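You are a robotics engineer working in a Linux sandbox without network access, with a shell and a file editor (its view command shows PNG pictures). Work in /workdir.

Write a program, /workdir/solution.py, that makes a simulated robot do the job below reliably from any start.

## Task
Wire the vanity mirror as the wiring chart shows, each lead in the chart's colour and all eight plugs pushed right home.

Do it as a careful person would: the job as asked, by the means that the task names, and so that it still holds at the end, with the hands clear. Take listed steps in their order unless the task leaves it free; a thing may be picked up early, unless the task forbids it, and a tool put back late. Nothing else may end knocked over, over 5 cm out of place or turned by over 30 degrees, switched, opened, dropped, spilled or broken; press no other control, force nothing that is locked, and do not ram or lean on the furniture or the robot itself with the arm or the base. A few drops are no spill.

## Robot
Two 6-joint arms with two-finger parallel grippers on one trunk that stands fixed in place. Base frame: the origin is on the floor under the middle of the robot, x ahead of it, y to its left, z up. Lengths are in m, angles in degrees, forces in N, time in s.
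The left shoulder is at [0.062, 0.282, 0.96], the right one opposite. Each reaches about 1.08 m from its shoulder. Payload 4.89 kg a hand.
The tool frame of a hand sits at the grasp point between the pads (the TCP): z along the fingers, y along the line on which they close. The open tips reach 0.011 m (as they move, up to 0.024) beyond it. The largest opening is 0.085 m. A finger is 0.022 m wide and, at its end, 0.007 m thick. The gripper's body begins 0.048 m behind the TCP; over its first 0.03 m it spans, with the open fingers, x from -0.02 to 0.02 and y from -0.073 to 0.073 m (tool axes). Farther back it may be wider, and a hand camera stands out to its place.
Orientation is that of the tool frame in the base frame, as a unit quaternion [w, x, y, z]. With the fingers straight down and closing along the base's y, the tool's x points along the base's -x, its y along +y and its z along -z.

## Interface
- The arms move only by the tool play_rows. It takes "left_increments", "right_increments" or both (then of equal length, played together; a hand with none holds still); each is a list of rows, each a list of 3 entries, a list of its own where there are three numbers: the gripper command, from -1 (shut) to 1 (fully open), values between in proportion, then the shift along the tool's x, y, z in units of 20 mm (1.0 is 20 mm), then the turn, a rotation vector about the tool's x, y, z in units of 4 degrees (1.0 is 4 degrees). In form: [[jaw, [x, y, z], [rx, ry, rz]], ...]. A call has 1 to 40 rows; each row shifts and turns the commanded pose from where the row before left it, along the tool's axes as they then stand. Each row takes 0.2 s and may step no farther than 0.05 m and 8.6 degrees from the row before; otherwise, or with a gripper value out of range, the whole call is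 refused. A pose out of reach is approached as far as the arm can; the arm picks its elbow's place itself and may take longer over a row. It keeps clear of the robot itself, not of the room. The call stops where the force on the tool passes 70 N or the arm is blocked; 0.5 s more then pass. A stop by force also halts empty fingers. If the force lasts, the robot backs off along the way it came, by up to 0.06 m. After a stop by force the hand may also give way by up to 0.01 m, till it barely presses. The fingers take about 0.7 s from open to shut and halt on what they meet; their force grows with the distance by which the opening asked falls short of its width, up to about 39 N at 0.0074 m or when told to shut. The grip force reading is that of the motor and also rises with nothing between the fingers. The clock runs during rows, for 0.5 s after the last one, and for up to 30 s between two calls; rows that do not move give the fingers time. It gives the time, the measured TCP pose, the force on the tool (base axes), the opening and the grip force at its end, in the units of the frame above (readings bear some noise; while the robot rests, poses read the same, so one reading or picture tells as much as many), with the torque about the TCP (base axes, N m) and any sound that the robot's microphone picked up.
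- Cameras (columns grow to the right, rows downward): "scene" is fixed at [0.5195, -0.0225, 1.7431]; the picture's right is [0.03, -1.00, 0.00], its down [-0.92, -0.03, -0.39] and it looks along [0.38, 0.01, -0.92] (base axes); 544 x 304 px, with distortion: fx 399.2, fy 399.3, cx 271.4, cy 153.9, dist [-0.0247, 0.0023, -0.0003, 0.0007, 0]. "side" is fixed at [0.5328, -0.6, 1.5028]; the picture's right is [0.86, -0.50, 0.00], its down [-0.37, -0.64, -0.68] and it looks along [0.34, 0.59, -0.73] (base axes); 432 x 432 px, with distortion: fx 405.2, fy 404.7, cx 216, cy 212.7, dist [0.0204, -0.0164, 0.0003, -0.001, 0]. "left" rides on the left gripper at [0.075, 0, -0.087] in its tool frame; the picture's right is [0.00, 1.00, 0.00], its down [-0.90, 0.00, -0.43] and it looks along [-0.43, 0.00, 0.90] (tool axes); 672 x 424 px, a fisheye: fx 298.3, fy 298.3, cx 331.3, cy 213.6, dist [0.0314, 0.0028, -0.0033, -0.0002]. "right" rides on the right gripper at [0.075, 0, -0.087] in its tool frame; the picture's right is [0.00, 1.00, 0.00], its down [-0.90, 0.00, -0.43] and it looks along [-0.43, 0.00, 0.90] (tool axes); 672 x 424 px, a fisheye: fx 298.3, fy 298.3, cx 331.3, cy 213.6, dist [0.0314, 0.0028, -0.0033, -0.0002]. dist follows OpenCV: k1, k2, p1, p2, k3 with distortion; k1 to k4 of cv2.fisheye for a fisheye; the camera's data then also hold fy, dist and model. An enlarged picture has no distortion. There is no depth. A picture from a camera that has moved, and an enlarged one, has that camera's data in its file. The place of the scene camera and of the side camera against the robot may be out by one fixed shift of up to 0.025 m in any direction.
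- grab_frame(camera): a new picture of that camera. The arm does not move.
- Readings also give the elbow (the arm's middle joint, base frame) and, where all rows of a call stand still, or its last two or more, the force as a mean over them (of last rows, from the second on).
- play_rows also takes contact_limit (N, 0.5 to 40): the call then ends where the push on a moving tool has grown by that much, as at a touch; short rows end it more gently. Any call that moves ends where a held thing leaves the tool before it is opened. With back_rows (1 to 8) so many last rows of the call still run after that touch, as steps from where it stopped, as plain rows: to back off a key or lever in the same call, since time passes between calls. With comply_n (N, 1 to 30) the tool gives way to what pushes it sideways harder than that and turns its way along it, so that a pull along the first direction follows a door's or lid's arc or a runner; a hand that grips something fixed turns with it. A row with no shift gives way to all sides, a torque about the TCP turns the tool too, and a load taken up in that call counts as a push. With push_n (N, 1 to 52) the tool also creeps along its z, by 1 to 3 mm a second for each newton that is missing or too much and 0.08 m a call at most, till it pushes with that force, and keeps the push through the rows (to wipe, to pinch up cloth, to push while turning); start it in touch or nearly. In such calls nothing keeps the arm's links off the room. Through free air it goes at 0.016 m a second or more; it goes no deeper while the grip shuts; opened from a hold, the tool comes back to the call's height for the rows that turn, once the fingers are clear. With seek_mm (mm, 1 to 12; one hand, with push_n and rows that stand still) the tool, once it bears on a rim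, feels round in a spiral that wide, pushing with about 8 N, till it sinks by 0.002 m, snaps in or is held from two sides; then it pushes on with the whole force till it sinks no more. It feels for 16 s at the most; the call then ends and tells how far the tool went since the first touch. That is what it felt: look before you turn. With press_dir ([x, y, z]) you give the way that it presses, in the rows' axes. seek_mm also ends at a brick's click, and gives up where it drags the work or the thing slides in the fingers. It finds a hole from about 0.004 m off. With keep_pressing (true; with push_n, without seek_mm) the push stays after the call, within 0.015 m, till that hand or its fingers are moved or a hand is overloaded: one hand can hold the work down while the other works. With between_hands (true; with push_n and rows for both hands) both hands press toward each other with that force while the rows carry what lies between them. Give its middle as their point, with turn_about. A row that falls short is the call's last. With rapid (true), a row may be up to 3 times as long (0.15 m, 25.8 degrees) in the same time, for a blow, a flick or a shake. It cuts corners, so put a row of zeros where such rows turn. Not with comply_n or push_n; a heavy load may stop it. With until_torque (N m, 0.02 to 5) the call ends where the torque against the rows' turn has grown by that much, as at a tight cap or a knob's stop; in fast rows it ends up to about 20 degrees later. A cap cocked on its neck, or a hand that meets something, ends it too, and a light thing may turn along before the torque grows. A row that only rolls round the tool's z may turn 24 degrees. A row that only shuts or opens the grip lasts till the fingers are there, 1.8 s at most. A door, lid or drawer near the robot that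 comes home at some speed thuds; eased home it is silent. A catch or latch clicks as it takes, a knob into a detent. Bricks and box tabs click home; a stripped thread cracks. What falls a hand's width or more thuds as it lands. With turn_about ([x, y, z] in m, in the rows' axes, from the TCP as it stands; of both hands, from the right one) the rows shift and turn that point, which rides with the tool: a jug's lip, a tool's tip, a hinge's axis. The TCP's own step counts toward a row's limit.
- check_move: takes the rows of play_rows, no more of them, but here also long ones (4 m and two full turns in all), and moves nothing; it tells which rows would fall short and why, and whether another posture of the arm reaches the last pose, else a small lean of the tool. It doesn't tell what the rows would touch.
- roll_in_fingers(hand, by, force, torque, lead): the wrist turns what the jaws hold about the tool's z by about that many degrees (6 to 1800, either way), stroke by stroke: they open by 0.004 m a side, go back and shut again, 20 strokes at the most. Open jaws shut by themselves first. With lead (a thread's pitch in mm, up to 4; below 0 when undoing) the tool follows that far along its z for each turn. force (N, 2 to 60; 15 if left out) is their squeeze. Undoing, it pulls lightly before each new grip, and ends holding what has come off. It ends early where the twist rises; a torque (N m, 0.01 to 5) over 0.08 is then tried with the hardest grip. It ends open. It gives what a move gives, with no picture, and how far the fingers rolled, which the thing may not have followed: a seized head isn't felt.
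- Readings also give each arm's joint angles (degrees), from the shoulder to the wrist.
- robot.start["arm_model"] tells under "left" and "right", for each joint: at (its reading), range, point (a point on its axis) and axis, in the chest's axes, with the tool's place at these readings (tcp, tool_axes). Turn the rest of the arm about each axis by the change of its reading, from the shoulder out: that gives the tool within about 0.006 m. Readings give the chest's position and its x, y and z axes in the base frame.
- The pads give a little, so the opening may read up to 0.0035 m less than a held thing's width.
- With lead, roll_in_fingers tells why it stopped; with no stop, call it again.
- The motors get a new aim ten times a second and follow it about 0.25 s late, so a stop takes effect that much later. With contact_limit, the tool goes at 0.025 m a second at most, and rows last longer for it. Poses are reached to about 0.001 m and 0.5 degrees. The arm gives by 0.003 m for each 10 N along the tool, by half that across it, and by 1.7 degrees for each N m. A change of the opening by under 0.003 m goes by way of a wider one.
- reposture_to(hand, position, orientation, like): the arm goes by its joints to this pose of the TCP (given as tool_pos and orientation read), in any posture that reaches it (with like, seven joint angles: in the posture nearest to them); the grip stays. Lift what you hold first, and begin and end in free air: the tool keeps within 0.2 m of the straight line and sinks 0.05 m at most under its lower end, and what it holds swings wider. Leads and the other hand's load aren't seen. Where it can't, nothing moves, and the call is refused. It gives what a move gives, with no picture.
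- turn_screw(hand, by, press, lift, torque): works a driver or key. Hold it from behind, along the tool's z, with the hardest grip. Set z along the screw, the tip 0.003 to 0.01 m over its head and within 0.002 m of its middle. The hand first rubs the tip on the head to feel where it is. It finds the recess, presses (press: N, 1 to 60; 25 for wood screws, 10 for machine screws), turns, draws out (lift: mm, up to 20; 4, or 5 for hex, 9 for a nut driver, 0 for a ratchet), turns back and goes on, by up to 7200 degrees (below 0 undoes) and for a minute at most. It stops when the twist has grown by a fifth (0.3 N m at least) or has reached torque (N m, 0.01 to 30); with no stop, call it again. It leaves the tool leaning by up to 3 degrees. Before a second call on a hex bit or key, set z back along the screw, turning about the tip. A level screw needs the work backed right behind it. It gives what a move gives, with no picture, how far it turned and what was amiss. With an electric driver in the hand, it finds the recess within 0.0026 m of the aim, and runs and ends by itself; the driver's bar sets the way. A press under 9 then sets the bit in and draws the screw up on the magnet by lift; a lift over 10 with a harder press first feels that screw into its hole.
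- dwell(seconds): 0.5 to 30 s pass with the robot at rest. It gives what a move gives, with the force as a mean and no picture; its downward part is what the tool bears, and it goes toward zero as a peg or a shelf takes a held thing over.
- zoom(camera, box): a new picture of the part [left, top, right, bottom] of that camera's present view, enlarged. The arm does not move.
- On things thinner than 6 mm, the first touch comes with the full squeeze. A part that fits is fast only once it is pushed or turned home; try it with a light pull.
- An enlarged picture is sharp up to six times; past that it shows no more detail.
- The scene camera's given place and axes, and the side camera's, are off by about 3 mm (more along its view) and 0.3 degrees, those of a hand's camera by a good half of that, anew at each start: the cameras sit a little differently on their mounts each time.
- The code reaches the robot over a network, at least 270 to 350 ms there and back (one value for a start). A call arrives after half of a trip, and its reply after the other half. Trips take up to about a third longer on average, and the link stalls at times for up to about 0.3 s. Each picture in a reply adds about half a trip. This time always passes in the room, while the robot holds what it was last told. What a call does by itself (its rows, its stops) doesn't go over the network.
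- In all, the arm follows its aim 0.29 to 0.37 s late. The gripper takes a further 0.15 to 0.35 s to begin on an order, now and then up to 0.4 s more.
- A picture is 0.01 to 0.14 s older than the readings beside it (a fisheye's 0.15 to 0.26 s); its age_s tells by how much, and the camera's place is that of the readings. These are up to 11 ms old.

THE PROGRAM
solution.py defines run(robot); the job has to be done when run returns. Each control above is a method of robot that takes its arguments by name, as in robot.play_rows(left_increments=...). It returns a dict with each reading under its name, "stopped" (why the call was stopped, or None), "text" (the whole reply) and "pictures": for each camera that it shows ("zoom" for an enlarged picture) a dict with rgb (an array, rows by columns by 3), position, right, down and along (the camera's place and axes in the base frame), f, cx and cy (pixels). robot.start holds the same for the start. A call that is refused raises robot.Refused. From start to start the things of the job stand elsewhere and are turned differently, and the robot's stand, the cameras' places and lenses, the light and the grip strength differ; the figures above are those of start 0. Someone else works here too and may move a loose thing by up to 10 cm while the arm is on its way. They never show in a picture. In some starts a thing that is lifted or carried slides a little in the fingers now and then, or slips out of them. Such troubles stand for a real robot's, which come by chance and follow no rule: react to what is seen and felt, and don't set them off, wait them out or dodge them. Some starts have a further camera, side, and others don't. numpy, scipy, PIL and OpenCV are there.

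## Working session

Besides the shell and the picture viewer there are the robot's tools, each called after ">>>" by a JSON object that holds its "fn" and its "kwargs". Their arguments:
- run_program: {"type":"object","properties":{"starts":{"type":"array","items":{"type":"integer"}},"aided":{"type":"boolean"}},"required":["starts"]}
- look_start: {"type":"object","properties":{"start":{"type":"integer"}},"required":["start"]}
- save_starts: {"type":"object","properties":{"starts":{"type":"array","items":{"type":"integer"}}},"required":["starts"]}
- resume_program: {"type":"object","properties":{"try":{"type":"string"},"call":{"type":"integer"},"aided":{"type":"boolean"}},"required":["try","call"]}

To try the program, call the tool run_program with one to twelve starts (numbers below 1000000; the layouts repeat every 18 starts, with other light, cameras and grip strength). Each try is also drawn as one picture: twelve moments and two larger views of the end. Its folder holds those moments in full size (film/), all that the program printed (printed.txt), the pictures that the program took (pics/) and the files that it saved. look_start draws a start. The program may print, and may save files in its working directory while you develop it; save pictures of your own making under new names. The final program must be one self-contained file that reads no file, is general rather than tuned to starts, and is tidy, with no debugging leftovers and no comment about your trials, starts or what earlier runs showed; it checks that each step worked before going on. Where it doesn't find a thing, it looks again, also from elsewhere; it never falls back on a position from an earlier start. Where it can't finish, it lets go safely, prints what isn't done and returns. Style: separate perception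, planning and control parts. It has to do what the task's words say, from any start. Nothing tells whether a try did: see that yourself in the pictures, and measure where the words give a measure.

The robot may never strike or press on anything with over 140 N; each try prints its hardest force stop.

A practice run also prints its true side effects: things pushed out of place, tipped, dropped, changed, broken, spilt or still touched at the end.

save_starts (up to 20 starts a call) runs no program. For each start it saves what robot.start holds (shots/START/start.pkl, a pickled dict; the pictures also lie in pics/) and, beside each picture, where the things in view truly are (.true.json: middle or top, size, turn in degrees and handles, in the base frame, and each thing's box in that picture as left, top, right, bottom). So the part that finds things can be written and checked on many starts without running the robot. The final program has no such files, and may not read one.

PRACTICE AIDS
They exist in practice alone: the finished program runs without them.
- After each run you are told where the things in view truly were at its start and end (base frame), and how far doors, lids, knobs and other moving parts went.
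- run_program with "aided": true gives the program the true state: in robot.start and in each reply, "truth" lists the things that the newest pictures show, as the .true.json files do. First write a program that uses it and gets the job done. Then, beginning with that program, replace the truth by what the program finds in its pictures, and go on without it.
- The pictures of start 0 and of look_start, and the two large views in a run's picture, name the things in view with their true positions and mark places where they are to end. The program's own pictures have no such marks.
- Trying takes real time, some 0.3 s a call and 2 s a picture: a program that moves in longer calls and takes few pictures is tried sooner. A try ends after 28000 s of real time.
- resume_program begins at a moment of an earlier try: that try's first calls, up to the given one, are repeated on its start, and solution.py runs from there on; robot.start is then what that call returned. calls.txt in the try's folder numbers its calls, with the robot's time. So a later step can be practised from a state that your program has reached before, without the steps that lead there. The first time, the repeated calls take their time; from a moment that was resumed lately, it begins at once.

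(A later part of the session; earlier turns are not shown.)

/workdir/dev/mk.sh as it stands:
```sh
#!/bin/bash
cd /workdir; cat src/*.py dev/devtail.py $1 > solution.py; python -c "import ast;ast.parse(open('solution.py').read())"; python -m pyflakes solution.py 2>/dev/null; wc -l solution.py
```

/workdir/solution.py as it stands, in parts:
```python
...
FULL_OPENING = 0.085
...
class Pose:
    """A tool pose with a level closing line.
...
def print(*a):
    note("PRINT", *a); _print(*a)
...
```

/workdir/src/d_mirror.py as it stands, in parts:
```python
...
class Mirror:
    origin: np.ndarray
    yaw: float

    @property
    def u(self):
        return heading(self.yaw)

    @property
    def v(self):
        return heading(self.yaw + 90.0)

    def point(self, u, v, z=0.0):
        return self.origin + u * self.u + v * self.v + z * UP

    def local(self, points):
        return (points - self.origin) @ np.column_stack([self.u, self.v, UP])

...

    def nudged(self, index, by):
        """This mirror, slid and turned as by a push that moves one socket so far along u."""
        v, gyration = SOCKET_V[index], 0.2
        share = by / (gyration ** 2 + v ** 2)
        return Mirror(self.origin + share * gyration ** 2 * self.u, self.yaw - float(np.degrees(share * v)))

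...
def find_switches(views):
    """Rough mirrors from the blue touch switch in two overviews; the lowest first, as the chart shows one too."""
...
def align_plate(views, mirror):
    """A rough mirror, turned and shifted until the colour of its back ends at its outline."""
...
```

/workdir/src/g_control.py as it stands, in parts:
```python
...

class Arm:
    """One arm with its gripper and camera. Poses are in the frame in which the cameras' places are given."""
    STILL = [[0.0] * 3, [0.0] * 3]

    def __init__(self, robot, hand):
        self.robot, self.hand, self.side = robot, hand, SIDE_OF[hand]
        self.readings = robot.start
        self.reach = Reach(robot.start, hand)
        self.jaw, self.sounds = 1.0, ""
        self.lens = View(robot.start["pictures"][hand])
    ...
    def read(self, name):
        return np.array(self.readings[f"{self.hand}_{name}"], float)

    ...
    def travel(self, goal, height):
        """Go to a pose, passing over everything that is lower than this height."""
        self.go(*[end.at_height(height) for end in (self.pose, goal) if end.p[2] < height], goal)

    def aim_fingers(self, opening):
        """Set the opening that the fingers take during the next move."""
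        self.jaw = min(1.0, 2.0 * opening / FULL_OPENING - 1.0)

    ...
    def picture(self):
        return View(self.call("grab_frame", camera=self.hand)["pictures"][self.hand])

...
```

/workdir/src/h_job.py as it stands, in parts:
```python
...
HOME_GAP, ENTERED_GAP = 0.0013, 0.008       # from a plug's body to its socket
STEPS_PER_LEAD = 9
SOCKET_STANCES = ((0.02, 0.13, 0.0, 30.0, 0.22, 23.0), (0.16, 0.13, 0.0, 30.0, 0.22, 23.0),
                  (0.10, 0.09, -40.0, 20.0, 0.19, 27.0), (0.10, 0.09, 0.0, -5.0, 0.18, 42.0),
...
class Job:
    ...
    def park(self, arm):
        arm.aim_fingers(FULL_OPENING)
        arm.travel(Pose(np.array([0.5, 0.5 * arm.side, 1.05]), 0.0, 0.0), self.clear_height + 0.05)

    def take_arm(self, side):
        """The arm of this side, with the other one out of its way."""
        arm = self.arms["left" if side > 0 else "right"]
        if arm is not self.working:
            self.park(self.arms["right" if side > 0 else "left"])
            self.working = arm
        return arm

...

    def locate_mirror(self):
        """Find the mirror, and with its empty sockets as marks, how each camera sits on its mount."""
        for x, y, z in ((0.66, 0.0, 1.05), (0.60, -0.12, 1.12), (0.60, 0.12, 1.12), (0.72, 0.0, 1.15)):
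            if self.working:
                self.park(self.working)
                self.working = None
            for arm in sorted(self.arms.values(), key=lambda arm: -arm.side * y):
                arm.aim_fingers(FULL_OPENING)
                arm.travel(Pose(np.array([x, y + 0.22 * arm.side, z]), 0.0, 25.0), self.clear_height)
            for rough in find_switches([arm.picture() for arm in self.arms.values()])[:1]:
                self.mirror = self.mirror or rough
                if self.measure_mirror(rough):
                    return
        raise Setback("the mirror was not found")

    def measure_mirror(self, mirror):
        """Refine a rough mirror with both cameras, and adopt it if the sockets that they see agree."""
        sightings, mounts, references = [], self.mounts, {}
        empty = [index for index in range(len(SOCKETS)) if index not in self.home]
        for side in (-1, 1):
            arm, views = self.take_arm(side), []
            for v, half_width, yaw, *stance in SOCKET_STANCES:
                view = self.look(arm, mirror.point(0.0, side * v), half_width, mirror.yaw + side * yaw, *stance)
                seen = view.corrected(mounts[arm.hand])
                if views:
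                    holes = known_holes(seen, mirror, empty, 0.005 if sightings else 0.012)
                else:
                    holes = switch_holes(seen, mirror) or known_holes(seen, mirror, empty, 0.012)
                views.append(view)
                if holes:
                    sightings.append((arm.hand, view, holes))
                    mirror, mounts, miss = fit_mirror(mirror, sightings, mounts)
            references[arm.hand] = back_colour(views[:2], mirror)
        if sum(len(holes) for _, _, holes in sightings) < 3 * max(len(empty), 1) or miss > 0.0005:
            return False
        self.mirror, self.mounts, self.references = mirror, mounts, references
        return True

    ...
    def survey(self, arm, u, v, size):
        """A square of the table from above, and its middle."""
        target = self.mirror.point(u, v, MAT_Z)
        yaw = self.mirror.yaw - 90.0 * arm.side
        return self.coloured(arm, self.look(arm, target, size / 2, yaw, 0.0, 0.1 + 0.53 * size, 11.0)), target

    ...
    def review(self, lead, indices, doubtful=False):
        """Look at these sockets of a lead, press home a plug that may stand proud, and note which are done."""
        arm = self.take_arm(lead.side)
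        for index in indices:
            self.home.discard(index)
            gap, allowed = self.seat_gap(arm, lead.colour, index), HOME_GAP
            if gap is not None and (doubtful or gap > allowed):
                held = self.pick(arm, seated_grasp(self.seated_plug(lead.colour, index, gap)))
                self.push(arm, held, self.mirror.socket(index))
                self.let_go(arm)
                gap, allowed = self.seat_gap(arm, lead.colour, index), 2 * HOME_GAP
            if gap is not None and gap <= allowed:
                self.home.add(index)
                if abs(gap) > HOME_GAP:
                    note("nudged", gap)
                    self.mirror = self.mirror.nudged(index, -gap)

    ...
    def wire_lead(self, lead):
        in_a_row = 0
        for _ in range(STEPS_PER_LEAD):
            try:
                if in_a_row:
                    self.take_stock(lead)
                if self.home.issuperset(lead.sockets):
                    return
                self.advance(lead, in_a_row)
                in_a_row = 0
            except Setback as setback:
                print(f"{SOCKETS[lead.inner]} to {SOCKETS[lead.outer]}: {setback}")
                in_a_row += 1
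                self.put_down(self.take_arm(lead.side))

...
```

View /workdir/dev/m0.png

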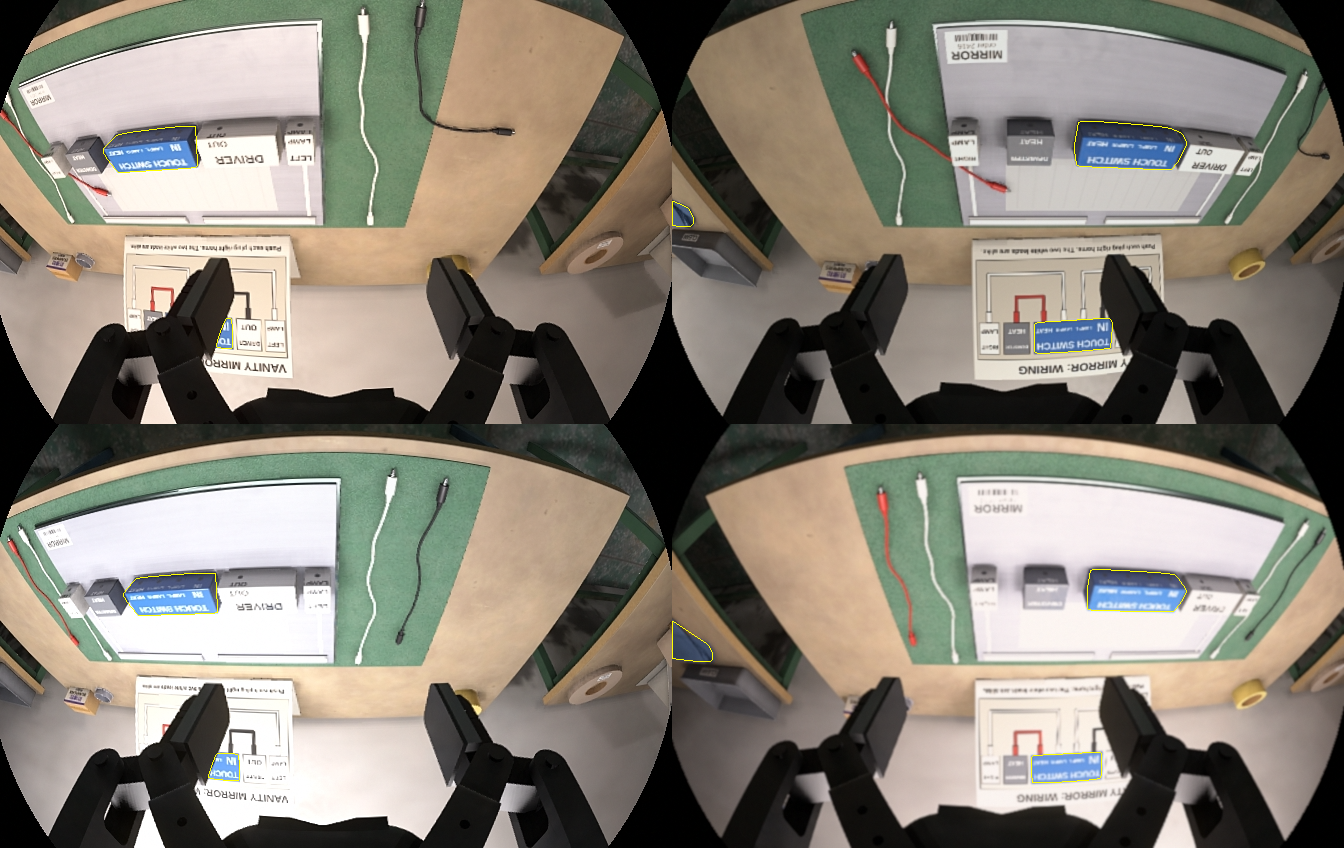

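```bash
cd /workdir; python - <<'E'
def sub(p,old,new):
    s=open(p).read(); assert s.count(old)==1,(p,old,s.count(old)); open(p,'w').write(s.replace(old,new))
sub('src/d_mirror.py','''    def nudged(self, index, by):''','''    def agrees(self, other):
        return np.linalg.norm(self.origin - other.origin) < 0.012 and abs(self.yaw - other.yaw) < 1.2

    def nudged(self, index, by):''')
sub('src/g_control.py','''class Arm:
''','''class Impasse(Exception):
    """The job cannot go on."""


class Arm:
''')
sub('src/g_control.py','''    @property
    def opening(self):''','''    @property
    def time(self):
        return float(self.readings["time_s"])

    @property
    def opening(self):''')
s=open('src/h_job.py').read()
old=s[s.index('    def locate_mirror'):s.index('    def measure_mirror')]
new='''    def overview(self, x, y, z):
        """A picture from each hand, held high on either side of this point."""
        if self.working:
            self.park(self.working)
            self.working = None
        for arm in sorted(self.arms.values(), key=lambda arm: -arm.side * y):
            arm.aim_fingers(FULL_OPENING)
            arm.travel(Pose(np.array([x, y + 0.22 * arm.side, z]), 0.0, 25.0), self.clear_height)
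        return [arm.picture() for arm in self.arms.values()]

    def locate_mirror(self):
        """Find the mirror, and with its empty sockets as marks, how each camera sits on its mount."""
        for place in OVERVIEWS:
            views = self.overview(*place)
            for switch in find_switches(views)[:1]:
                rough = align_plate(views, switch)
                self.mirror = self.mirror or rough
                if self.measure_mirror(rough) or (self.references and self.mirror.agrees(rough)):
                    return
        raise Impasse("the mirror was not found")

'''
sub('src/h_job.py',old,new)
sub('src/h_job.py','''< 3 * max(len(empty), 1) or miss''','''< min(3 * len(empty), 10) or miss''')
sub('src/h_job.py','''STEPS_PER_LEAD = 9
''','''STEPS_PER_LEAD, TIME_ALLOWED = 9, 3000.0
OVERVIEWS = ((0.66, 0.0, 1.05), (0.60, -0.12, 1.12), (0.60, 0.12, 1.12), (0.72, 0.0, 1.15))
''')
sub('src/h_job.py','''        arm = self.take_arm(lead.side)
        empty = [index for index in lead.sockets if index not in self.home]
''','''        arm = self.take_arm(lead.side)
        if arm.time > TIME_ALLOWED:
            raise Impasse("too many attempts have failed")
        empty = [index for index in lead.sockets if index not in self.home]
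''')
sub('src/h_job.py','''    except Setback as setback:
        print(f"Giving up: {setback}")''','''    except (Setback, Impasse) as reason:
        print(f"Giving up: {reason}")''')
E
cat > dev/final.py <<'E'
import glob,re
src=''.join(open(f).read() for f in sorted(glob.glob('/workdir/src/*.py')))
out=[l for l in src.split('\n') if not re.match(r'\s*(for plug in plugs: )?note\(',l) and 'self.survey(self.working, -0.02, 0.03, 0.6)' not in l]
open('/workdir/solution.py','w').write('\n'.join(out).rstrip('\n')+'\n')
E
python dev/final.py; python -m pyflakes solution.py; grep -n "note(" solution.py; awk 'length>130' solution.py; python - <<'E'
import re,ast
s=open('/workdir/solution.py').read()
names=set(re.findall(r'def (\w+)',s))|set(re.findall(r'\b([A-Z][A-Z_]+)\b',s))
for n in sorted(names):
    if len(re.findall(r'\b'+n+r'\b',s))<2: print('once',n)
E
grep -n "heard" runs/018_start36/calls.txt | head -3; grep -c . runs/018_start36/calls.txt; cat runs/018_start52/notes.txt | cut -c1-150 | grep -v spot | head -80
```

```text
once BORDER_CONSTANT
once BORDER_REPLICATE
once CHAIN_APPROX_NONE
once DEMISTER
once DRIVER
once IN
once INTER_LINEAR
once LEFT
once MORPH_CLOSE
once OUT
once RETR_EXTERNAL
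once RIGHT
once TCP
once run
378
[39 t80] measured [-52.0, 400.2, -25.3] 175.0837 1.8128 0 0.6393
[39 t80] plan relay SWITCH IN -4.9163 4.1872 0.021
[50 t106] picked 0.012 -0.0 42.3
[63 t146] measured [-48.8, 189.5, -11.4] -100.8291 -0.0569 0 0.6621
[63 t146] plan direct SWITCH IN -100.8291 5.9431 0.021
[70 t166] picked 0.0118 0.0003 44.4
[80 t200] in hand [0.1, -0.1, 0.1] 0.7301 False
[80 t200] socket [0.0, 0.0, 0.3]
[83 t210] pushed 12.0 0.0 snap 0.0118
[87 t217] seat SWITCH IN 0.0004 0.0011 0.6134
[94 t238] measured [-76.3, 197.8, -11.4] 44.1631 -0.3815 0 0.6997
[94 t238] plan direct DRIVER OUT 44.1631 5.6185 0.021
[103 t261] picked 0.0114 0.0004 44.5
[109 t276] in hand [0.3, 0.2, 0.4] 0.6546 False
[109 t276] socket [0.0, 0.1, 0.1]
[114 t289] pushed 12.0 -0.0001 snap 0.0114
[118 t296] seat DRIVER OUT 0.0009 0.0002 0.7376
[127 t320] measured [-48.3, -329.6, -25.3] -179.2651 -0.8949 0 0.8589
[127 t320] plan direct SWITCH HEAT 168.7349 5.1051 0.0258
[138 t347] picked 0.0123 -0.0002 44.9
[147 t387] in hand [2.1, 0.0, 2.2] 0.8298 False
[147 t387] socket [0.0, 0.0, 0.0]
[152 t400] pushed 12.0 0.0043  0.0114
[153 t404] pushed 18.0 0.0006 snap 0.0114
[157 t410] seat SWITCH HEAT 0.0009 0.0003 0.8989
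[169 t454] lay anew SWITCH HEAT
[175 t472] picked 0.0121 0.0001 44.6
[176 t475] HEARD pop
[185 t525] in hand [-0.6, -0.7, -0.6] 0.8438 False
[185 t525] socket [0.0, 0.0, -0.0]
[187 t533] pushed 12.0 0.0022  0.0118
[188 t537] pushed 18.0 0.0004 snap 0.0118
[192 t544] seat SWITCH HEAT 0.0005 0.0007 0.9018
[199 t564] measured [-105.5, -246.1, -11.4] -80.8043 -0.8397 0 0.8469
[199 t564] plan direct DEMISTER HEAT -80.8043 5.1603 0.021
[205 t584] picked 0.0119 0.0002 44.4
[211 t600] in hand [-0.1, -0.4, -0.1] 0.8352 False
[211 t600] socket [0.0, 0.1, 0.2]
[216 t614] pushed 12.0 -0.0003 snap 0.0117
[220 t620] seat DEMISTER HEAT 0.0003 0.0004 0.8967
[229 t646] measured [-116.0, 312.0, -25.3] -176.528 -0.5292 0 0.7904
[229 t646] plan direct SWITCH LAMP L -164.528 5.4708 0.0258
[238 t669] picked 0.0117 -0.0001 44.8
[248 t702] in hand [0.1, 0.2, 0.1] 0.8238 False
[248 t702] socket [0.0, 0.1, 0.2]
[253 t716] pushed 12.0 -0.0001 snap 0.0117
[257 t723] seat SWITCH LAMP L 0.0003 0.0004 0.6567
[264 t745] measured [50.4, 292.9, -23.1] 42.2011 -13.3326 0 0.7616
[264 t745] plan direct LEFT LAMP 42.2011 -7.3326 0.021
[272 t765] picked 0.0116 0.0002 44.2
[278 t783] in hand [0.4, 0.1, 0.5] 0.6983 False
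[278 t783] socket [-0.0, -0.0, 0.1]
[282 t795] pushed 12.0 -0.0001 snap 0.0116
[286 t801] seat LEFT LAMP 0.001 0.0004 0.608
[296 t828] measured [-100.8, -288.9, -25.3] -178.9549 -0.5731 0 0.7761
[296 t828] plan direct SWITCH LAMP R 173.0451 5.4269 0.0242
[304 t848] picked 0.012 -0.0001 44.7
[314 t882] in hand [0.3, -0.3, 0.4] 0.8191 False
[314 t882] socket [0.0, 0.3, -0.2]
[319 t896] pushed 12.0 0.0003 snap 0.012
[323 t903] seat SWITCH LAMP R 0.0002 0.0004 0.6759
[331 t926] measured [47.8, -290.5, -23.9] -35.8196 -10.7769 0 0.7578
[331 t926] plan direct RIGHT LAMP -35.8196 -4.7769 0.021
[339 t948] picked 0.0121 -0.0002 44.5
[346 t967] in hand [0.0, -0.7, 0.0] 0.7133 False
[346 t967] socket [-0.0, -0.1, 0.5]
[348 t973] pushed 12.0 0.0078  0.0121
[349 t979] pushed 18.0 -0.0018 snap 0.0121
[353 t985] seat RIGHT LAMP -0.001 0.0006 0.6134
[355 t989] seat SWITCH HEAT -0.0 0.0005 0.9014
[357 t992] seat DEMISTER HEAT -0.0008 0.0002 0.8988
[359 t995] seat SWITCH LAMP R -0.0003 0.0004 0.6748
[361 t999] seat RIGHT LAMP -0.0011 0.0004 0.6131
[364 t1008] seat SWITCH IN 0.0 0.0007 0.6014
[366 t1011] seat DRIVER OUT 0.0005 0.0004 0.7345
[368 t1014] seat SWITCH LAMP L -0.0005 0.0003 0.661
[370 t1017] seat LEFT LAMP 0.0007 0.0003 0.6155
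[374 t1029] PRINT All eight plugs are home.
[374 t1029] END 1409.1537 162.1537
python3.13: No module named pyflakes
```

```bash
cd /workdir; bash dev/mk.sh; grep -c FAULT solution.py; tail -5 runs/018_start36/calls.txt | cut -c1-200
```

```text
1407 solution.py
0
374 961.6 s zoom
375 966.2 s play_rows
376 966.5 s zoom
377 971.2 s play_rows
378 972.8 s play_rows
```

>>> {"fn": "run_program", "kwargs": {"starts": [54,55,56,57,58,59,60,61,62,63,64,65]}}

```text
start 54: the program ran to its end; ended at 963 s after 380 calls; force stops 0; side effects: none; picture: runs/020_start54/film.png
truly, at the start (base frame, m): black lead middle [0.833, 0.355, 0.746]; black plug middle [0.693, 0.36, 0.749], turned -92.0 degrees; black plug middle [0.974, 0.349, 0.749], turned -92.0 degrees; white lead middle [0.863, 0.285, 0.746]; white plug middle [0.688, 0.293, 0.749], turned -93.0 degrees; white plug middle [1.039, 0.277, 0.749], turned -93.0 degrees; red lead middle [0.843, -0.385, 0.746]; red plug middle [0.703, -0.375, 0.749], turned -94.0 degrees; red plug middle [0.984, -0.395, 0.749], turned -94.0 degrees; white lead middle [0.866, -0.32, 0.746]; white plug middle [0.69, -0.32, 0.749], turned -90.0 degrees; white plug middle [1.041, -0.319, 0.749], turned -90.0 degrees; vanity mirror back middle [0.865, -0.022, 0.77], turned -90.0 degrees
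truly, at the end (base frame, m): black lead middle [0.72, 0.063, 0.767]; black plug middle [0.798, 0.032, 0.774], turned 91.0 degrees; black plug middle [0.798, 0.094, 0.774], turned -92.0 degrees; white lead middle [0.721, 0.112, 0.768]; white plug middle [0.798, -0.004, 0.774], turned 90.0 degrees; white plug middle [0.799, 0.203, 0.774], turned -90.0 degrees; red lead middle [0.722, -0.109, 0.765]; red plug middle [0.798, -0.076, 0.774], turned 89.0 degrees; red plug middle [0.797, -0.162, 0.774], turned -90.0 degrees; white lead middle [0.717, -0.142, 0.765]; white plug middle [0.798, -0.04, 0.774], turned 90.0 degrees; white plug middle [0.797, -0.247, 0.773], turned -90.0 degrees
All eight plugs are home.

start 55: the program ran to its end; ended at 882 s after 360 calls; force stops 0; side effects: none; picture: runs/020_start55/film.png
truly, at the start (base frame, m): black lead middle [0.807, 0.309, 0.746]; black plug middle [0.666, 0.309, 0.749], turned -90.0 degrees; black plug middle [0.948, 0.309, 0.749], turned -90.0 degrees; white lead middle [0.819, 0.267, 0.746]; white plug middle [0.643, 0.273, 0.749], turned -92.0 degrees; white plug middle [0.994, 0.26, 0.749], turned -92.0 degrees; red lead middle [0.779, -0.358, 0.747]; red plug middle [0.643, -0.321, 0.749], turned -99.0 degrees; red plug middle [0.904, -0.419, 0.749], turned -120.0 degrees; white lead middle [0.824, -0.376, 0.746]; white plug middle [0.649, -0.381, 0.749], turned -91.0 degrees; white plug middle [0.999, -0.358, 0.749], turned -85.0 degrees
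truly, at the end (base frame, m): black lead middle [0.673, 0.046, 0.769]; black plug middle [0.749, 0.024, 0.774], turned 92.0 degrees; black plug middle [0.748, 0.087, 0.774], turned 100.0 degrees; white lead middle [0.671, 0.104, 0.769]; white plug middle [0.749, -0.011, 0.774], turned 90.0 degrees; white plug middle [0.747, 0.196, 0.773], turned -90.0 degrees; red lead middle [0.675, -0.118, 0.766]; red plug middle [0.75, -0.083, 0.774], turned 90.0 degrees; red plug middle [0.751, -0.169, 0.774], turned -89.0 degrees; white lead middle [0.67, -0.149, 0.767]; white plug middle [0.75, -0.047, 0.774], turned 90.0 degrees; white plug middle [0.752, -0.254, 0.774], turned -89.0 degrees
All eight plugs are home.

start 56: the program ran to its end; ended at 900 s after 360 calls; force stops 0; side effects: none; picture: runs/020_start56/film.png
truly, at the start (base frame, m): black lead middle [0.828, 0.396, 0.746]; black plug middle [0.688, 0.398, 0.749], turned -91.0 degrees; black plug middle [0.969, 0.394, 0.749], turned -91.0 degrees; white lead middle [0.815, 0.358, 0.746]; white plug middle [0.639, 0.355, 0.749], turned -89.0 degrees; white plug middle [0.991, 0.362, 0.749], turned -89.0 degrees; red lead middle [0.806, -0.33, 0.746]; red plug middle [0.666, -0.319, 0.749], turned -95.0 degrees; red plug middle [0.946, -0.341, 0.749], turned -95.0 degrees; white lead middle [0.815, -0.285, 0.746]; white plug middle [0.64, -0.271, 0.749], turned -94.0 degrees; white plug middle [0.99, -0.298, 0.749], turned -94.0 degrees; vanity mirror back middle [0.803, 0.041, 0.77], turned -90.0 degrees
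truly, at the end (base frame, m): black lead middle [0.658, 0.128, 0.766]; black plug middle [0.736, 0.095, 0.774], turned 91.0 degrees; black plug middle [0.736, 0.158, 0.774], turned -91.0 degrees; white lead middle [0.658, 0.175, 0.767]; white plug middle [0.736, 0.06, 0.774], turned 90.0 degrees; white plug middle [0.737, 0.267, 0.774], turned -91.0 degrees; red lead middle [0.66, -0.046, 0.765]; red plug middle [0.735, -0.012, 0.774], turned 89.0 degrees; red plug middle [0.735, -0.098, 0.774], turned -90.0 degrees; white lead middle [0.654, -0.078, 0.766]; white plug middle [0.735, 0.024, 0.774], turned 90.0 degrees; white plug middle [0.734, -0.183, 0.774], turned -90.0 degrees
All eight plugs are home.

start 57: the program ran to its end; ended at 867 s after 337 calls; force stops 0; side effects: none; picture: runs/020_start57/film.png
truly, at the start (base frame, m): black lead middle [0.746, 0.368, 0.75]; black plug middle [0.63, 0.32, 0.749], turned 90.0 degrees; black plug middle [0.783, 0.485, 0.746], turned 180.0 degrees; white lead middle [0.819, 0.275, 0.746]; white plug middle [0.644, 0.256, 0.749], turned -84.0 degrees; white plug middle [0.994, 0.295, 0.749], turned -84.0 degrees; red lead middle [0.8, -0.331, 0.755]; red plug middle [0.68, -0.399, 0.749], turned -68.0 degrees; red plug middle [0.894, -0.227, 0.763], turned -28.0 degrees; white lead middle [0.824, -0.385, 0.746]; white plug middle [0.651, -0.351, 0.749], turned -102.0 degrees; white plug middle [0.995, -0.424, 0.749], turned -104.0 degrees; vanity mirror back middle [0.824, -0.045, 0.77], turned -90.0 degrees
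truly, at the end (base frame, m): black lead middle [0.679, 0.035, 0.767]; black plug middle [0.757, 0.009, 0.774], turned -90.0 degrees; black plug middle [0.757, 0.071, 0.774], turned 90.0 degrees; white lead middle [0.679, 0.088, 0.769]; white plug middle [0.757, -0.027, 0.774], turned 90.0 degrees; white plug middle [0.756, 0.18, 0.774], turned -90.0 degrees; red lead middle [0.681, -0.133, 0.766]; red plug middle [0.757, -0.099, 0.774], turned 90.0 degrees; red plug middle [0.757, -0.185, 0.774], turned -90.0 degrees; white lead middle [0.676, -0.163, 0.767]; white plug middle [0.757, -0.063, 0.774], turned 90.0 degrees; white plug middle [0.757, -0.27, 0.774], turned -90.0 degrees
All eight plugs are home.

start 58: the program ran to its end; ended at 1014 s after 399 calls; force stops 0; side effects: none; picture: runs/020_start58/film.png
truly, at the start (base frame, m): black lead middle [0.85, 0.383, 0.746]; black plug middle [0.71, 0.38, 0.749], turned -89.0 degrees; black plug middle [0.991, 0.386, 0.749], turned -89.0 degrees; white lead middle [0.868, 0.28, 0.746]; white plug middle [0.693, 0.295, 0.749], turned -95.0 degrees; white plug middle [1.043, 0.266, 0.749], turned -95.0 degrees; red lead middle [0.859, -0.337, 0.746]; red plug middle [0.727, -0.387, 0.749], turned -67.0 degrees; red plug middle [0.992, -0.288, 0.749], turned -70.0 degrees; white lead middle [0.871, -0.324, 0.75]; white plug middle [0.695, -0.322, 0.749], turned 91.0 degrees; white plug middle [1.047, -0.334, 0.749], turned 83.0 degrees; vanity mirror back middle [0.875, -0.023, 0.77], turned -90.0 degrees
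truly, at the end (base frame, m): black lead middle [0.73, 0.06, 0.767]; black plug middle [0.808, 0.031, 0.774], turned 91.0 degrees; black plug middle [0.808, 0.093, 0.774], turned -92.0 degrees; white lead middle [0.73, 0.111, 0.767]; white plug middle [0.807, -0.005, 0.775], turned 90.0 degrees; white plug middle [0.807, 0.202, 0.773], turned -90.0 degrees; red lead middle [0.732, -0.111, 0.765]; red plug middle [0.808, -0.077, 0.774], turned 90.0 degrees; red plug middle [0.807, -0.163, 0.774], turned -90.0 degrees; white lead middle [0.727, -0.143, 0.766]; white plug middle [0.808, -0.041, 0.774], turned 90.0 degrees; white plug middle [0.807, -0.248, 0.774], turned -90.0 degrees
All eight plugs are home.

start 59: the program ran to its end; ended at 968 s after 377 calls; force stops 0; side effects: none; picture: runs/020_start59/film.png
truly, at the start (base frame, m): black lead middle [0.896, 0.28, 0.746]; black plug middle [0.755, 0.272, 0.749], turned -87.0 degrees; black plug middle [1.037, 0.287, 0.749], turned -87.0 degrees; white lead middle [0.868, 0.163, 0.746]; white plug middle [0.692, 0.163, 0.749], turned -90.0 degrees; white plug middle [1.044, 0.162, 0.749], turned -90.0 degrees; red lead middle [0.887, -0.454, 0.746]; red plug middle [0.747, -0.445, 0.749], turned -93.0 degrees; red plug middle [1.028, -0.462, 0.749], turned -93.0 degrees; white lead middle [0.878, -0.41, 0.746]; white plug middle [0.702, -0.401, 0.749], turned -93.0 degrees; white plug middle [1.053, -0.42, 0.749], turned -93.0 degrees
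truly, at the end (base frame, m): black lead middle [0.729, -0.028, 0.764]; black plug middle [0.807, -0.067, 0.774], turned 91.0 degrees; black plug middle [0.806, -0.005, 0.774], turned -90.0 degrees; white lead middle [0.728, 0.01, 0.766]; white plug middle [0.807, -0.103, 0.774], turned 90.0 degrees; white plug middle [0.806, 0.104, 0.773], turned -90.0 degrees; red lead middle [0.732, -0.209, 0.765]; red plug middle [0.807, -0.175, 0.774], turned 90.0 degrees; red plug middle [0.808, -0.261, 0.774], turned -89.0 degrees; white lead middle [0.727, -0.243, 0.766]; white plug middle [0.807, -0.139, 0.774], turned 90.0 degrees; white plug middle [0.808, -0.346, 0.774], turned -89.0 degrees
All eight plugs are home.

start 60: the program ran to its end; ended at 903 s after 345 calls; force stops 0; side effects: none; picture: runs/020_start60/film.png
truly, at the start (base frame, m): black lead middle [0.882, 0.258, 0.746]; black plug middle [0.741, 0.259, 0.749], turned -90.0 degrees; black plug middle [1.023, 0.258, 0.749], turned -90.0 degrees; white lead middle [0.883, 0.214, 0.746]; white plug middle [0.708, 0.229, 0.749], turned -95.0 degrees; white plug middle [1.058, 0.198, 0.749], turned -95.0 degrees; red lead middle [0.877, -0.48, 0.746]; red plug middle [0.736, -0.482, 0.749], turned -89.0 degrees; red plug middle [1.017, -0.479, 0.749], turned -89.0 degrees; white lead middle [0.864, -0.425, 0.746]; white plug middle [0.69, -0.401, 0.749], turned -98.0 degrees; white plug middle [1.039, -0.448, 0.749], turned -98.0 degrees
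truly, at the end (base frame, m): black lead middle [0.719, -0.016, 0.77]; black plug middle [0.794, -0.039, 0.774], turned 90.0 degrees; black plug middle [0.795, 0.023, 0.773], turned 92.0 degrees; white lead middle [0.72, 0.044, 0.77]; white plug middle [0.793, -0.075, 0.774], turned 89.0 degrees; white plug middle [0.797, 0.132, 0.774], turned -91.0 degrees; red lead middle [0.716, -0.179, 0.765]; red plug middle [0.792, -0.147, 0.774], turned 89.0 degrees; red plug middle [0.79, -0.233, 0.774], turned -90.0 degrees; white lead middle [0.71, -0.211, 0.767]; white plug middle [0.793, -0.111, 0.774], turned 89.0 degrees; white plug middle [0.789, -0.318, 0.774], turned -91.0 degrees
All eight plugs are home.

start 61: the program ran to its end; ended at 968 s after 380 calls; force stops 0; side effects: none; picture: runs/020_start61/film.png
truly, at the start (base frame, m): black lead middle [0.805, 0.34, 0.746]; black plug middle [0.665, 0.337, 0.749], turned -89.0 degrees; black plug middle [0.946, 0.343, 0.749], turned -89.0 degrees; white lead middle [0.814, 0.26, 0.746]; white plug middle [0.638, 0.252, 0.749], turned -87.0 degrees; white plug middle [0.989, 0.268, 0.749], turned -87.0 degrees; red lead middle [0.799, -0.395, 0.746]; red plug middle [0.659, -0.397, 0.749], turned -89.0 degrees; red plug middle [0.94, -0.393, 0.749], turned -89.0 degrees; white lead middle [0.827, -0.354, 0.746]; white plug middle [0.651, -0.351, 0.749], turned -91.0 degrees; white plug middle [1.002, -0.358, 0.749], turned -91.0 degrees; vanity mirror back middle [0.815, -0.046, 0.77], turned -92.0 degrees
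truly, at the end (base frame, m): black lead middle [0.674, 0.047, 0.766]; black plug middle [0.75, 0.011, 0.774], turned 88.0 degrees; black plug middle [0.753, 0.073, 0.774], turned -93.0 degrees; white lead middle [0.676, 0.094, 0.768]; white plug middle [0.749, -0.025, 0.774], turned 87.0 degrees; white plug middle [0.758, 0.182, 0.774], turned -93.0 degrees; red lead middle [0.669, -0.128, 0.765]; red plug middle [0.746, -0.097, 0.774], turned 87.0 degrees; red plug middle [0.742, -0.183, 0.774], turned -92.0 degrees; white lead middle [0.662, -0.159, 0.766]; white plug middle [0.747, -0.061, 0.774], turned 88.0 degrees; white plug middle [0.738, -0.268, 0.774], turned -93.0 degrees
All eight plugs are home.

start 62: the program ran to its end; ended at 946 s after 375 calls; force stops 0; side effects: none; picture: runs/020_start62/film.png
truly, at the start (base frame, m): black lead middle [0.801, 0.302, 0.746]; black plug middle [0.661, 0.313, 0.749], turned -95.0 degrees; black plug middle [0.941, 0.291, 0.749], turned -95.0 degrees; white lead middle [0.829, 0.269, 0.746]; white plug middle [0.654, 0.275, 0.749], turned -92.0 degrees; white plug middle [1.005, 0.263, 0.749], turned -92.0 degrees; red lead middle [0.783, -0.421, 0.746]; red plug middle [0.644, -0.401, 0.749], turned -98.0 degrees; red plug middle [0.922, -0.441, 0.749], turned -98.0 degrees; white lead middle [0.816, -0.339, 0.746]; white plug middle [0.64, -0.344, 0.749], turned -88.0 degrees; white plug middle [0.992, -0.334, 0.749], turned -88.0 degrees; vanity mirror back middle [0.811, -0.04, 0.77], turned -92.0 degrees
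truly, at the end (base frame, m): black lead middle [0.669, 0.046, 0.767]; black plug middle [0.745, 0.015, 0.774], turned 89.0 degrees; black plug middle [0.747, 0.078, 0.774], turned -93.0 degrees; white lead middle [0.67, 0.098, 0.768]; white plug middle [0.744, -0.02, 0.774], turned 88.0 degrees; white plug middle [0.751, 0.186, 0.774], turned -92.0 degrees; red lead middle [0.665, -0.124, 0.766]; red plug middle [0.742, -0.092, 0.774], turned 88.0 degrees; red plug middle [0.739, -0.178, 0.774], turned -92.0 degrees; white lead middle [0.659, -0.155, 0.767]; white plug middle [0.743, -0.056, 0.774], turned 88.0 degrees; white plug middle [0.737, -0.263, 0.774], turned -92.0 degrees
All eight plugs are home.

start 63: the program ran to its end; ended at 946 s after 382 calls; force stops 0; side effects: none; picture: runs/020_start63/film.png
truly, at the start (base frame, m): black lead middle [0.815, 0.319, 0.746]; black plug middle [0.675, 0.323, 0.749], turned -92.0 degrees; black plug middle [0.956, 0.315, 0.749], turned -92.0 degrees; white lead middle [0.817, 0.266, 0.746]; white plug middle [0.641, 0.267, 0.749], turned -91.0 degrees; white plug middle [0.992, 0.264, 0.749], turned -91.0 degrees; red lead middle [0.832, -0.413, 0.746]; red plug middle [0.692, -0.426, 0.749], turned -85.0 degrees; red plug middle [0.972, -0.4, 0.749], turned -85.0 degrees; white lead middle [0.829, -0.317, 0.746]; white plug middle [0.654, -0.306, 0.749], turned -94.0 degrees; white plug middle [1.004, -0.329, 0.749], turned -94.0 degrees; vanity mirror back middle [0.81, -0.026, 0.77], turned -90.0 degrees
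truly, at the end (base frame, m): black lead middle [0.664, 0.056, 0.767]; black plug middle [0.742, 0.027, 0.773], turned 92.0 degrees; black plug middle [0.742, 0.089, 0.774], turned -91.0 degrees; white lead middle [0.665, 0.107, 0.768]; white plug middle [0.743, -0.009, 0.774], turned 90.0 degrees; white plug middle [0.741, 0.198, 0.774], turned -90.0 degrees; red lead middle [0.668, -0.115, 0.765]; red plug middle [0.743, -0.081, 0.774], turned 90.0 degrees; red plug middle [0.743, -0.167, 0.774], turned -90.0 degrees; white lead middle [0.663, -0.147, 0.766]; white plug middle [0.743, -0.045, 0.774], turned 90.0 degrees; white plug middle [0.744, -0.252, 0.774], turned -90.0 degrees
All eight plugs are home.

start 64: the program ran to its end; ended at 955 s after 370 calls; force stops 0; side effects: none; picture: runs/020_start64/film.png
truly, at the start (base frame, m): black lead middle [0.817, 0.187, 0.746]; black plug middle [0.677, 0.183, 0.749], turned -89.0 degrees; black plug middle [0.958, 0.19, 0.749], turned -89.0 degrees; white lead middle [0.829, 0.125, 0.746]; white plug middle [0.654, 0.136, 0.749], turned -94.0 degrees; white plug middle [1.005, 0.113, 0.749], turned -94.0 degrees; red lead middle [0.826, -0.512, 0.746]; red plug middle [0.687, -0.536, 0.749], turned -80.0 degrees; red plug middle [0.965, -0.489, 0.749], turned -80.0 degrees; white lead middle [0.82, -0.455, 0.746]; white plug middle [0.644, -0.455, 0.749], turned -90.0 degrees; white plug middle [0.996, -0.455, 0.749], turned -90.0 degrees
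truly, at the end (base frame, m): black lead middle [0.658, -0.086, 0.765]; black plug middle [0.736, -0.123, 0.774], turned 91.0 degrees; black plug middle [0.735, -0.061, 0.774], turned -90.0 degrees; white lead middle [0.657, -0.045, 0.767]; white plug middle [0.736, -0.159, 0.774], turned 90.0 degrees; white plug middle [0.734, 0.048, 0.774], turned -90.0 degrees; red lead middle [0.661, -0.265, 0.765]; red plug middle [0.736, -0.231, 0.774], turned 90.0 degrees; red plug middle [0.737, -0.317, 0.774], turned -89.0 degrees; white lead middle [0.656, -0.299, 0.766]; white plug middle [0.736, -0.195, 0.774], turned 90.0 degrees; white plug middle [0.738, -0.402, 0.774], turned -90.0 degrees
All eight plugs are home.

start 65: the program ran to its end; ended at 988 s after 378 calls; force stops 0; side effects: none; picture: runs/020_start65/film.png
truly, at the start (base frame, m): black lead middle [0.799, 0.364, 0.746]; black plug middle [0.66, 0.386, 0.749], turned -99.0 degrees; black plug middle [0.938, 0.342, 0.749], turned -99.0 degrees; white lead middle [0.822, 0.307, 0.746]; white plug middle [0.646, 0.317, 0.749], turned -93.0 degrees; white plug middle [0.997, 0.298, 0.749], turned -93.0 degrees; red lead middle [0.807, -0.345, 0.746]; red plug middle [0.671, -0.356, 0.749], turned -94.0 degrees; red plug middle [0.944, -0.33, 0.749], turned -91.0 degrees; white lead middle [0.832, -0.323, 0.752]; white plug middle [0.659, -0.294, 0.749], turned -90.0 degrees; white plug middle [1.003, -0.368, 0.749], turned -107.0 degrees; vanity mirror back middle [0.805, -0.012, 0.77], turned -90.0 degrees
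truly, at the end (base frame, m): black lead middle [0.66, 0.07, 0.768]; black plug middle [0.738, 0.042, 0.774], turned 91.0 degrees; black plug middle [0.737, 0.104, 0.774], turned -91.0 degrees; white lead middle [0.661, 0.122, 0.768]; white plug middle [0.738, 0.006, 0.774], turned 90.0 degrees; white plug middle [0.737, 0.213, 0.773], turned -90.0 degrees; red lead middle [0.663, -0.101, 0.765]; red plug middle [0.738, -0.066, 0.774], turned 89.0 degrees; red plug middle [0.739, -0.152, 0.774], turned -89.0 degrees; white lead middle [0.66, -0.139, 0.767]; white plug middle [0.739, -0.237, 0.774], turned -89.0 degrees; white plug middle [0.738, -0.03, 0.774], turned 90.0 degrees
All eight plugs are home.
```

```bash
cd /workdir; for d in runs/020_*; do echo "== $d"; grep -E "snag|nudged|PRINT|HEARD|anew|END" $d/notes.txt | cut -c1-130; grep pushed $d/notes.txt | awk '{printf "%s:%s%s ", $4, $5, ($6=="snap"?"s":"")}'; echo; grep seat $d/notes.txt | tail -8 | awk '{printf "%s(%s) ", $(NF-2), $NF}'; echo; done
```

```text
== runs/020_start54
[74 t168] snag [-47.5, -10.7, 92.5] [-500.0, -100.0, -200.0] stopped in row 23 (left hand): the force on the tool changed
[172 t414] snag [-45.6, 10.7, 94.4] [300.0, 400.0, -300.0] stopped in row 23 (right hand): the force on the tool change
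[380 t962] PRINT All eight plugs are home.
[380 t962] END 1278.5399 120.3792
15.0:0.0009s 15.0:-0.0007s 15.0:-0.0002s 15.0:0.0001s 15.0:0.0004s 15.0:0.0004s 15.0:0.0002s 15.0:0.0004s 
-0.0004(0.8995) -0.0001(0.8975) -0.0005(0.6593) 0.0003(0.6279) 0.0007(0.7408) 0.0008(0.7393) 0.0008(0.665) 0.0003(0.602) 
== runs/020_start55
[127 t298] snag [-53.0, 11.7, 94.5] [200.0, -500.0, 200.0] stopped in row 30 (right hand): the force on the tool change
[360 t882] PRINT All eight plugs are home.
[360 t882] END 1224.7117 107.0916
15.0:0.0007s 15.0:0.0002s 15.0:0.0001s 15.0:-0.0002s 15.0:0.0003s 15.0:0.0001s 15.0:0.0002s 15.0:-0.0003s 
-0.0(0.9006) -0.0002(0.8954) 0.0001(0.6662) -0.0003(0.6144) 0.0005(0.5996) 0.0003(0.7245) 0.0001(0.6678) 0.0009(0.6415) 
== runs/020_start56
[73 t163] snag [-44.0, -10.3, 93.8] [-600.0, -300.0, 0.0] stopped in row 23 (left hand): the force on the tool changed
[151 t357] snag [-53.9, 11.6, 94.3] [0.2, -0.7, -0.1] stopped in row 30 (right hand): the force on the tool change
[360 t900] PRINT All eight plugs are home.
[360 t900] END 1228.1105 109.6107
15.0:0.0019s 15.0:0.0002s 15.0:-0.0004s 15.0:-0.0001s 15.0:0.0002s 15.0:-0.0005s 15.0:0.0001s 15.0:0.0005s 
-0.0002(0.9016) 0.0(0.8982) -0.0001(0.6793) 0.0008(0.6115) 0.0009(0.662) 0.0005(0.7291) 0.0007(0.6734) 0.0001(0.6229) 
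== runs/020_start57
[337 t867] PRINT All eight plugs are home.
[337 t867] END 1224.9667 106.5804
15.0:-0.0s 15.0:-0.0005s 15.0:-0.0004s 15.0:-0.0002s 15.0:-0.0008s 15.0:0.0001s 15.0:0.0004s 15.0:-0.0004s 
-0.0002(0.8987) -0.0005(0.8951) -0.0001(0.6827) -0.0004(0.6409) 0.0(0.4676) 0.0001(0.6016) -0.0004(0.6875) 0.0006(0.6514) 
== runs/020_start58
[76 t175] snag [-43.7, -9.1, 92.6] [100.0, -300.0, -300.0] stopped in row 23 (left hand): the force on the tool changed
[399 t1014] PRINT All eight plugs are home.
[399 t1014] END 1361.0221 124.8525
15.0:0.0007s 15.0:0.0003s 15.0:0.0004s 15.0:0.0005s 15.0:0.0045 19.0:0.0011s 15.0:0.0045 19.0:0.001s 15.0:-0.0003s 15.0:-0.0004s 
-0.0001(0.9008) -0.0001(0.8977) -0.0002(0.6809) 0.0002(0.6273) 0.0006(0.6235) 0.0007(0.7386) -0.0005(0.6871) 0.001(0.6413) 
== runs/020_start59
[143 t355] snag [-47.4, 11.4, 94.0] [200.0, 400.0, -300.0] stopped in row 23 (right hand): the force on the tool change
[377 t968] PRINT All eight plugs are home.
[377 t968] END 1337.4981 126.4999
15.0:0.0009s 15.0:0.0002s 15.0:-0.0002s 15.0:-0.0s 15.0:-0.0002s 15.0:0.0006s 15.0:-0.0008s 15.0:0.0001s 
-0.0004(0.8988) 0.0001(0.8967) 0.0002(0.6924) 0.0(0.6536) -0.0002(0.6979) -0.0002(0.6961) 0.0002(0.7202) 0.0008(0.6571) 
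== runs/020_start60
[140 t351] snag [-45.3, 10.9, 94.6] [-300.0, 300.0, -100.0] stopped in row 23 (right hand): the force on the tool change
[345 t902] PRINT All eight plugs are home.
[345 t902] END 1213.4502 107.1215
15.0:0.0005s 15.0:0.0008s 15.0:0.0002s 15.0:-0.0002s 15.0:0.0006s 15.0:-0.0009s 15.0:0.0007s 15.0:0.0001s 
0.0003(0.902) 0.0005(0.8972) 0.0003(0.6827) 0.0005(0.6308) -0.0003(0.6818) 0.0007(0.7211) 0.0005(0.5695) 0.0005(0.6345) 
== runs/020_start61
[148 t359] snag [-48.6, 10.6, 93.4] [-0.9, 1.2, -0.6] stopped in row 23 (right hand): the force on the tool change
[380 t968] PRINT All eight plugs are home.
[380 t968] END 1340.5688 128.1341
15.0:0.0017s 15.0:-0.0005s 15.0:-0.0s 15.0:0.0002s 15.0:0.0007s 15.0:-0.0001s 15.0:-0.0005s 15.0:-0.0006s 
-0.0001(0.8983) -0.0005(0.8957) -0.0002(0.6899) -0.0002(0.6201) 0.0006(0.6503) 0.0004(0.7346) 0.0003(0.6946) 0.0005(0.6496) 
== runs/020_start62
[375 t946] PRINT All eight plugs are home.
[375 t946] END 1292.2206 122.281
15.0:0.0002s 15.0:0.0001s 15.0:0.001s 15.0:0.0003s 15.0:0.0004s 15.0:-0.0002s 15.0:-0.0002s 15.0:-0.0007s 
0.0001(0.7673) 0.0001(0.8722) 0.0003(0.6757) 0.0006(0.5908) 0.0008(0.5091) 0.0006(0.7272) 0.0007(0.6941) 0.0006(0.6585) 
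== runs/020_start63
[74 t165] snag [-44.3, -4.6, 93.7] [-1.3, -0.9, -0.1] stopped in row 22 (left hand): the force on the tool changed
[167 t403] snag [-46.4, 12.5, 93.1] [500.0, 100.0, 600.0] stopped in row 23 (right hand): the force on the tool change
[382 t946] PRINT All eight plugs are home.
[382 t946] END 1307.2189 118.295
15.0:0.0054 19.0:0.002s 15.0:0.0002s 15.0:-0.0005s 15.0:0.0005s 15.0:0.0007s 15.0:0.0001s 15.0:-0.0001s 15.0:0.0003s 
-0.0002(0.9008) -0.0002(0.8985) -0.0005(0.6774) -0.0003(0.6264) 0.0009(0.6219) 0.0009(0.6633) 0.0001(0.6745) 0.0002(0.6425) 
== runs/020_start64
[144 t355] snag [-46.2, 12.9, 93.2] [-0.1, 0.0, 1.0] stopped in row 23 (right hand): the force on the tool change
[370 t955] PRINT All eight plugs are home.
[370 t955] END 1300.113 123.516
15.0:-0.0s 15.0:-0.0001s 15.0:-0.0s 15.0:-0.0002s 15.0:0.0s 15.0:-0.0002s 15.0:0.0004s 15.0:-0.0005s 
-0.0003(0.8993) -0.0002(0.8962) 0.0(0.6966) -0.0002(0.6582) -0.0006(0.6911) 0.0(0.7066) -0.0004(0.6691) 0.0003(0.6553) 
== runs/020_start65
[378 t988] PRINT All eight plugs are home.
[378 t988] END 1392.5128 131.4935
15.0:-0.0s 15.0:0.0004s 15.0:0.0001s 15.0:-0.0006s 15.0:-0.0016s 15.0:0.0005s 15.0:0.0003s 15.0:0.0003s 
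0.0011(0.9002) 0.0001(0.8963) 0.0006(0.6721) 0.0002(0.6258) 0.0003(0.75) 0.0002(0.7337) -0.0001(0.6683) 0.0012(0.6326) 
```

View /workdir/runs/020_start55/film.png

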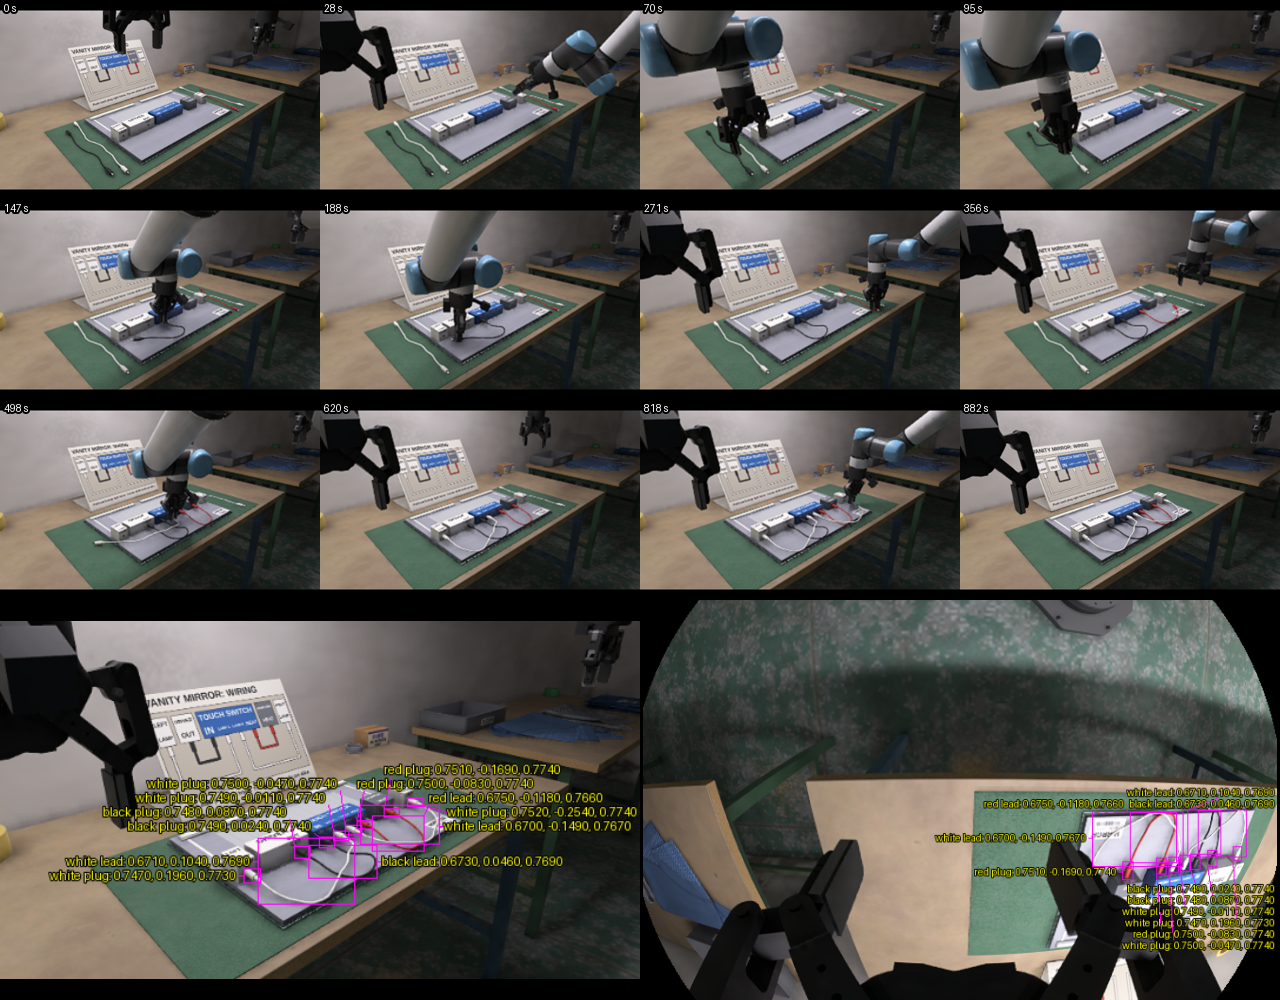

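```bash
cd /workdir; python dev/final.py; cp solution.py dev/final_020.py; cp -r src dev/src_020; bash dev/mk.sh dev/faults.py
```

```text
1443 solution.py
```

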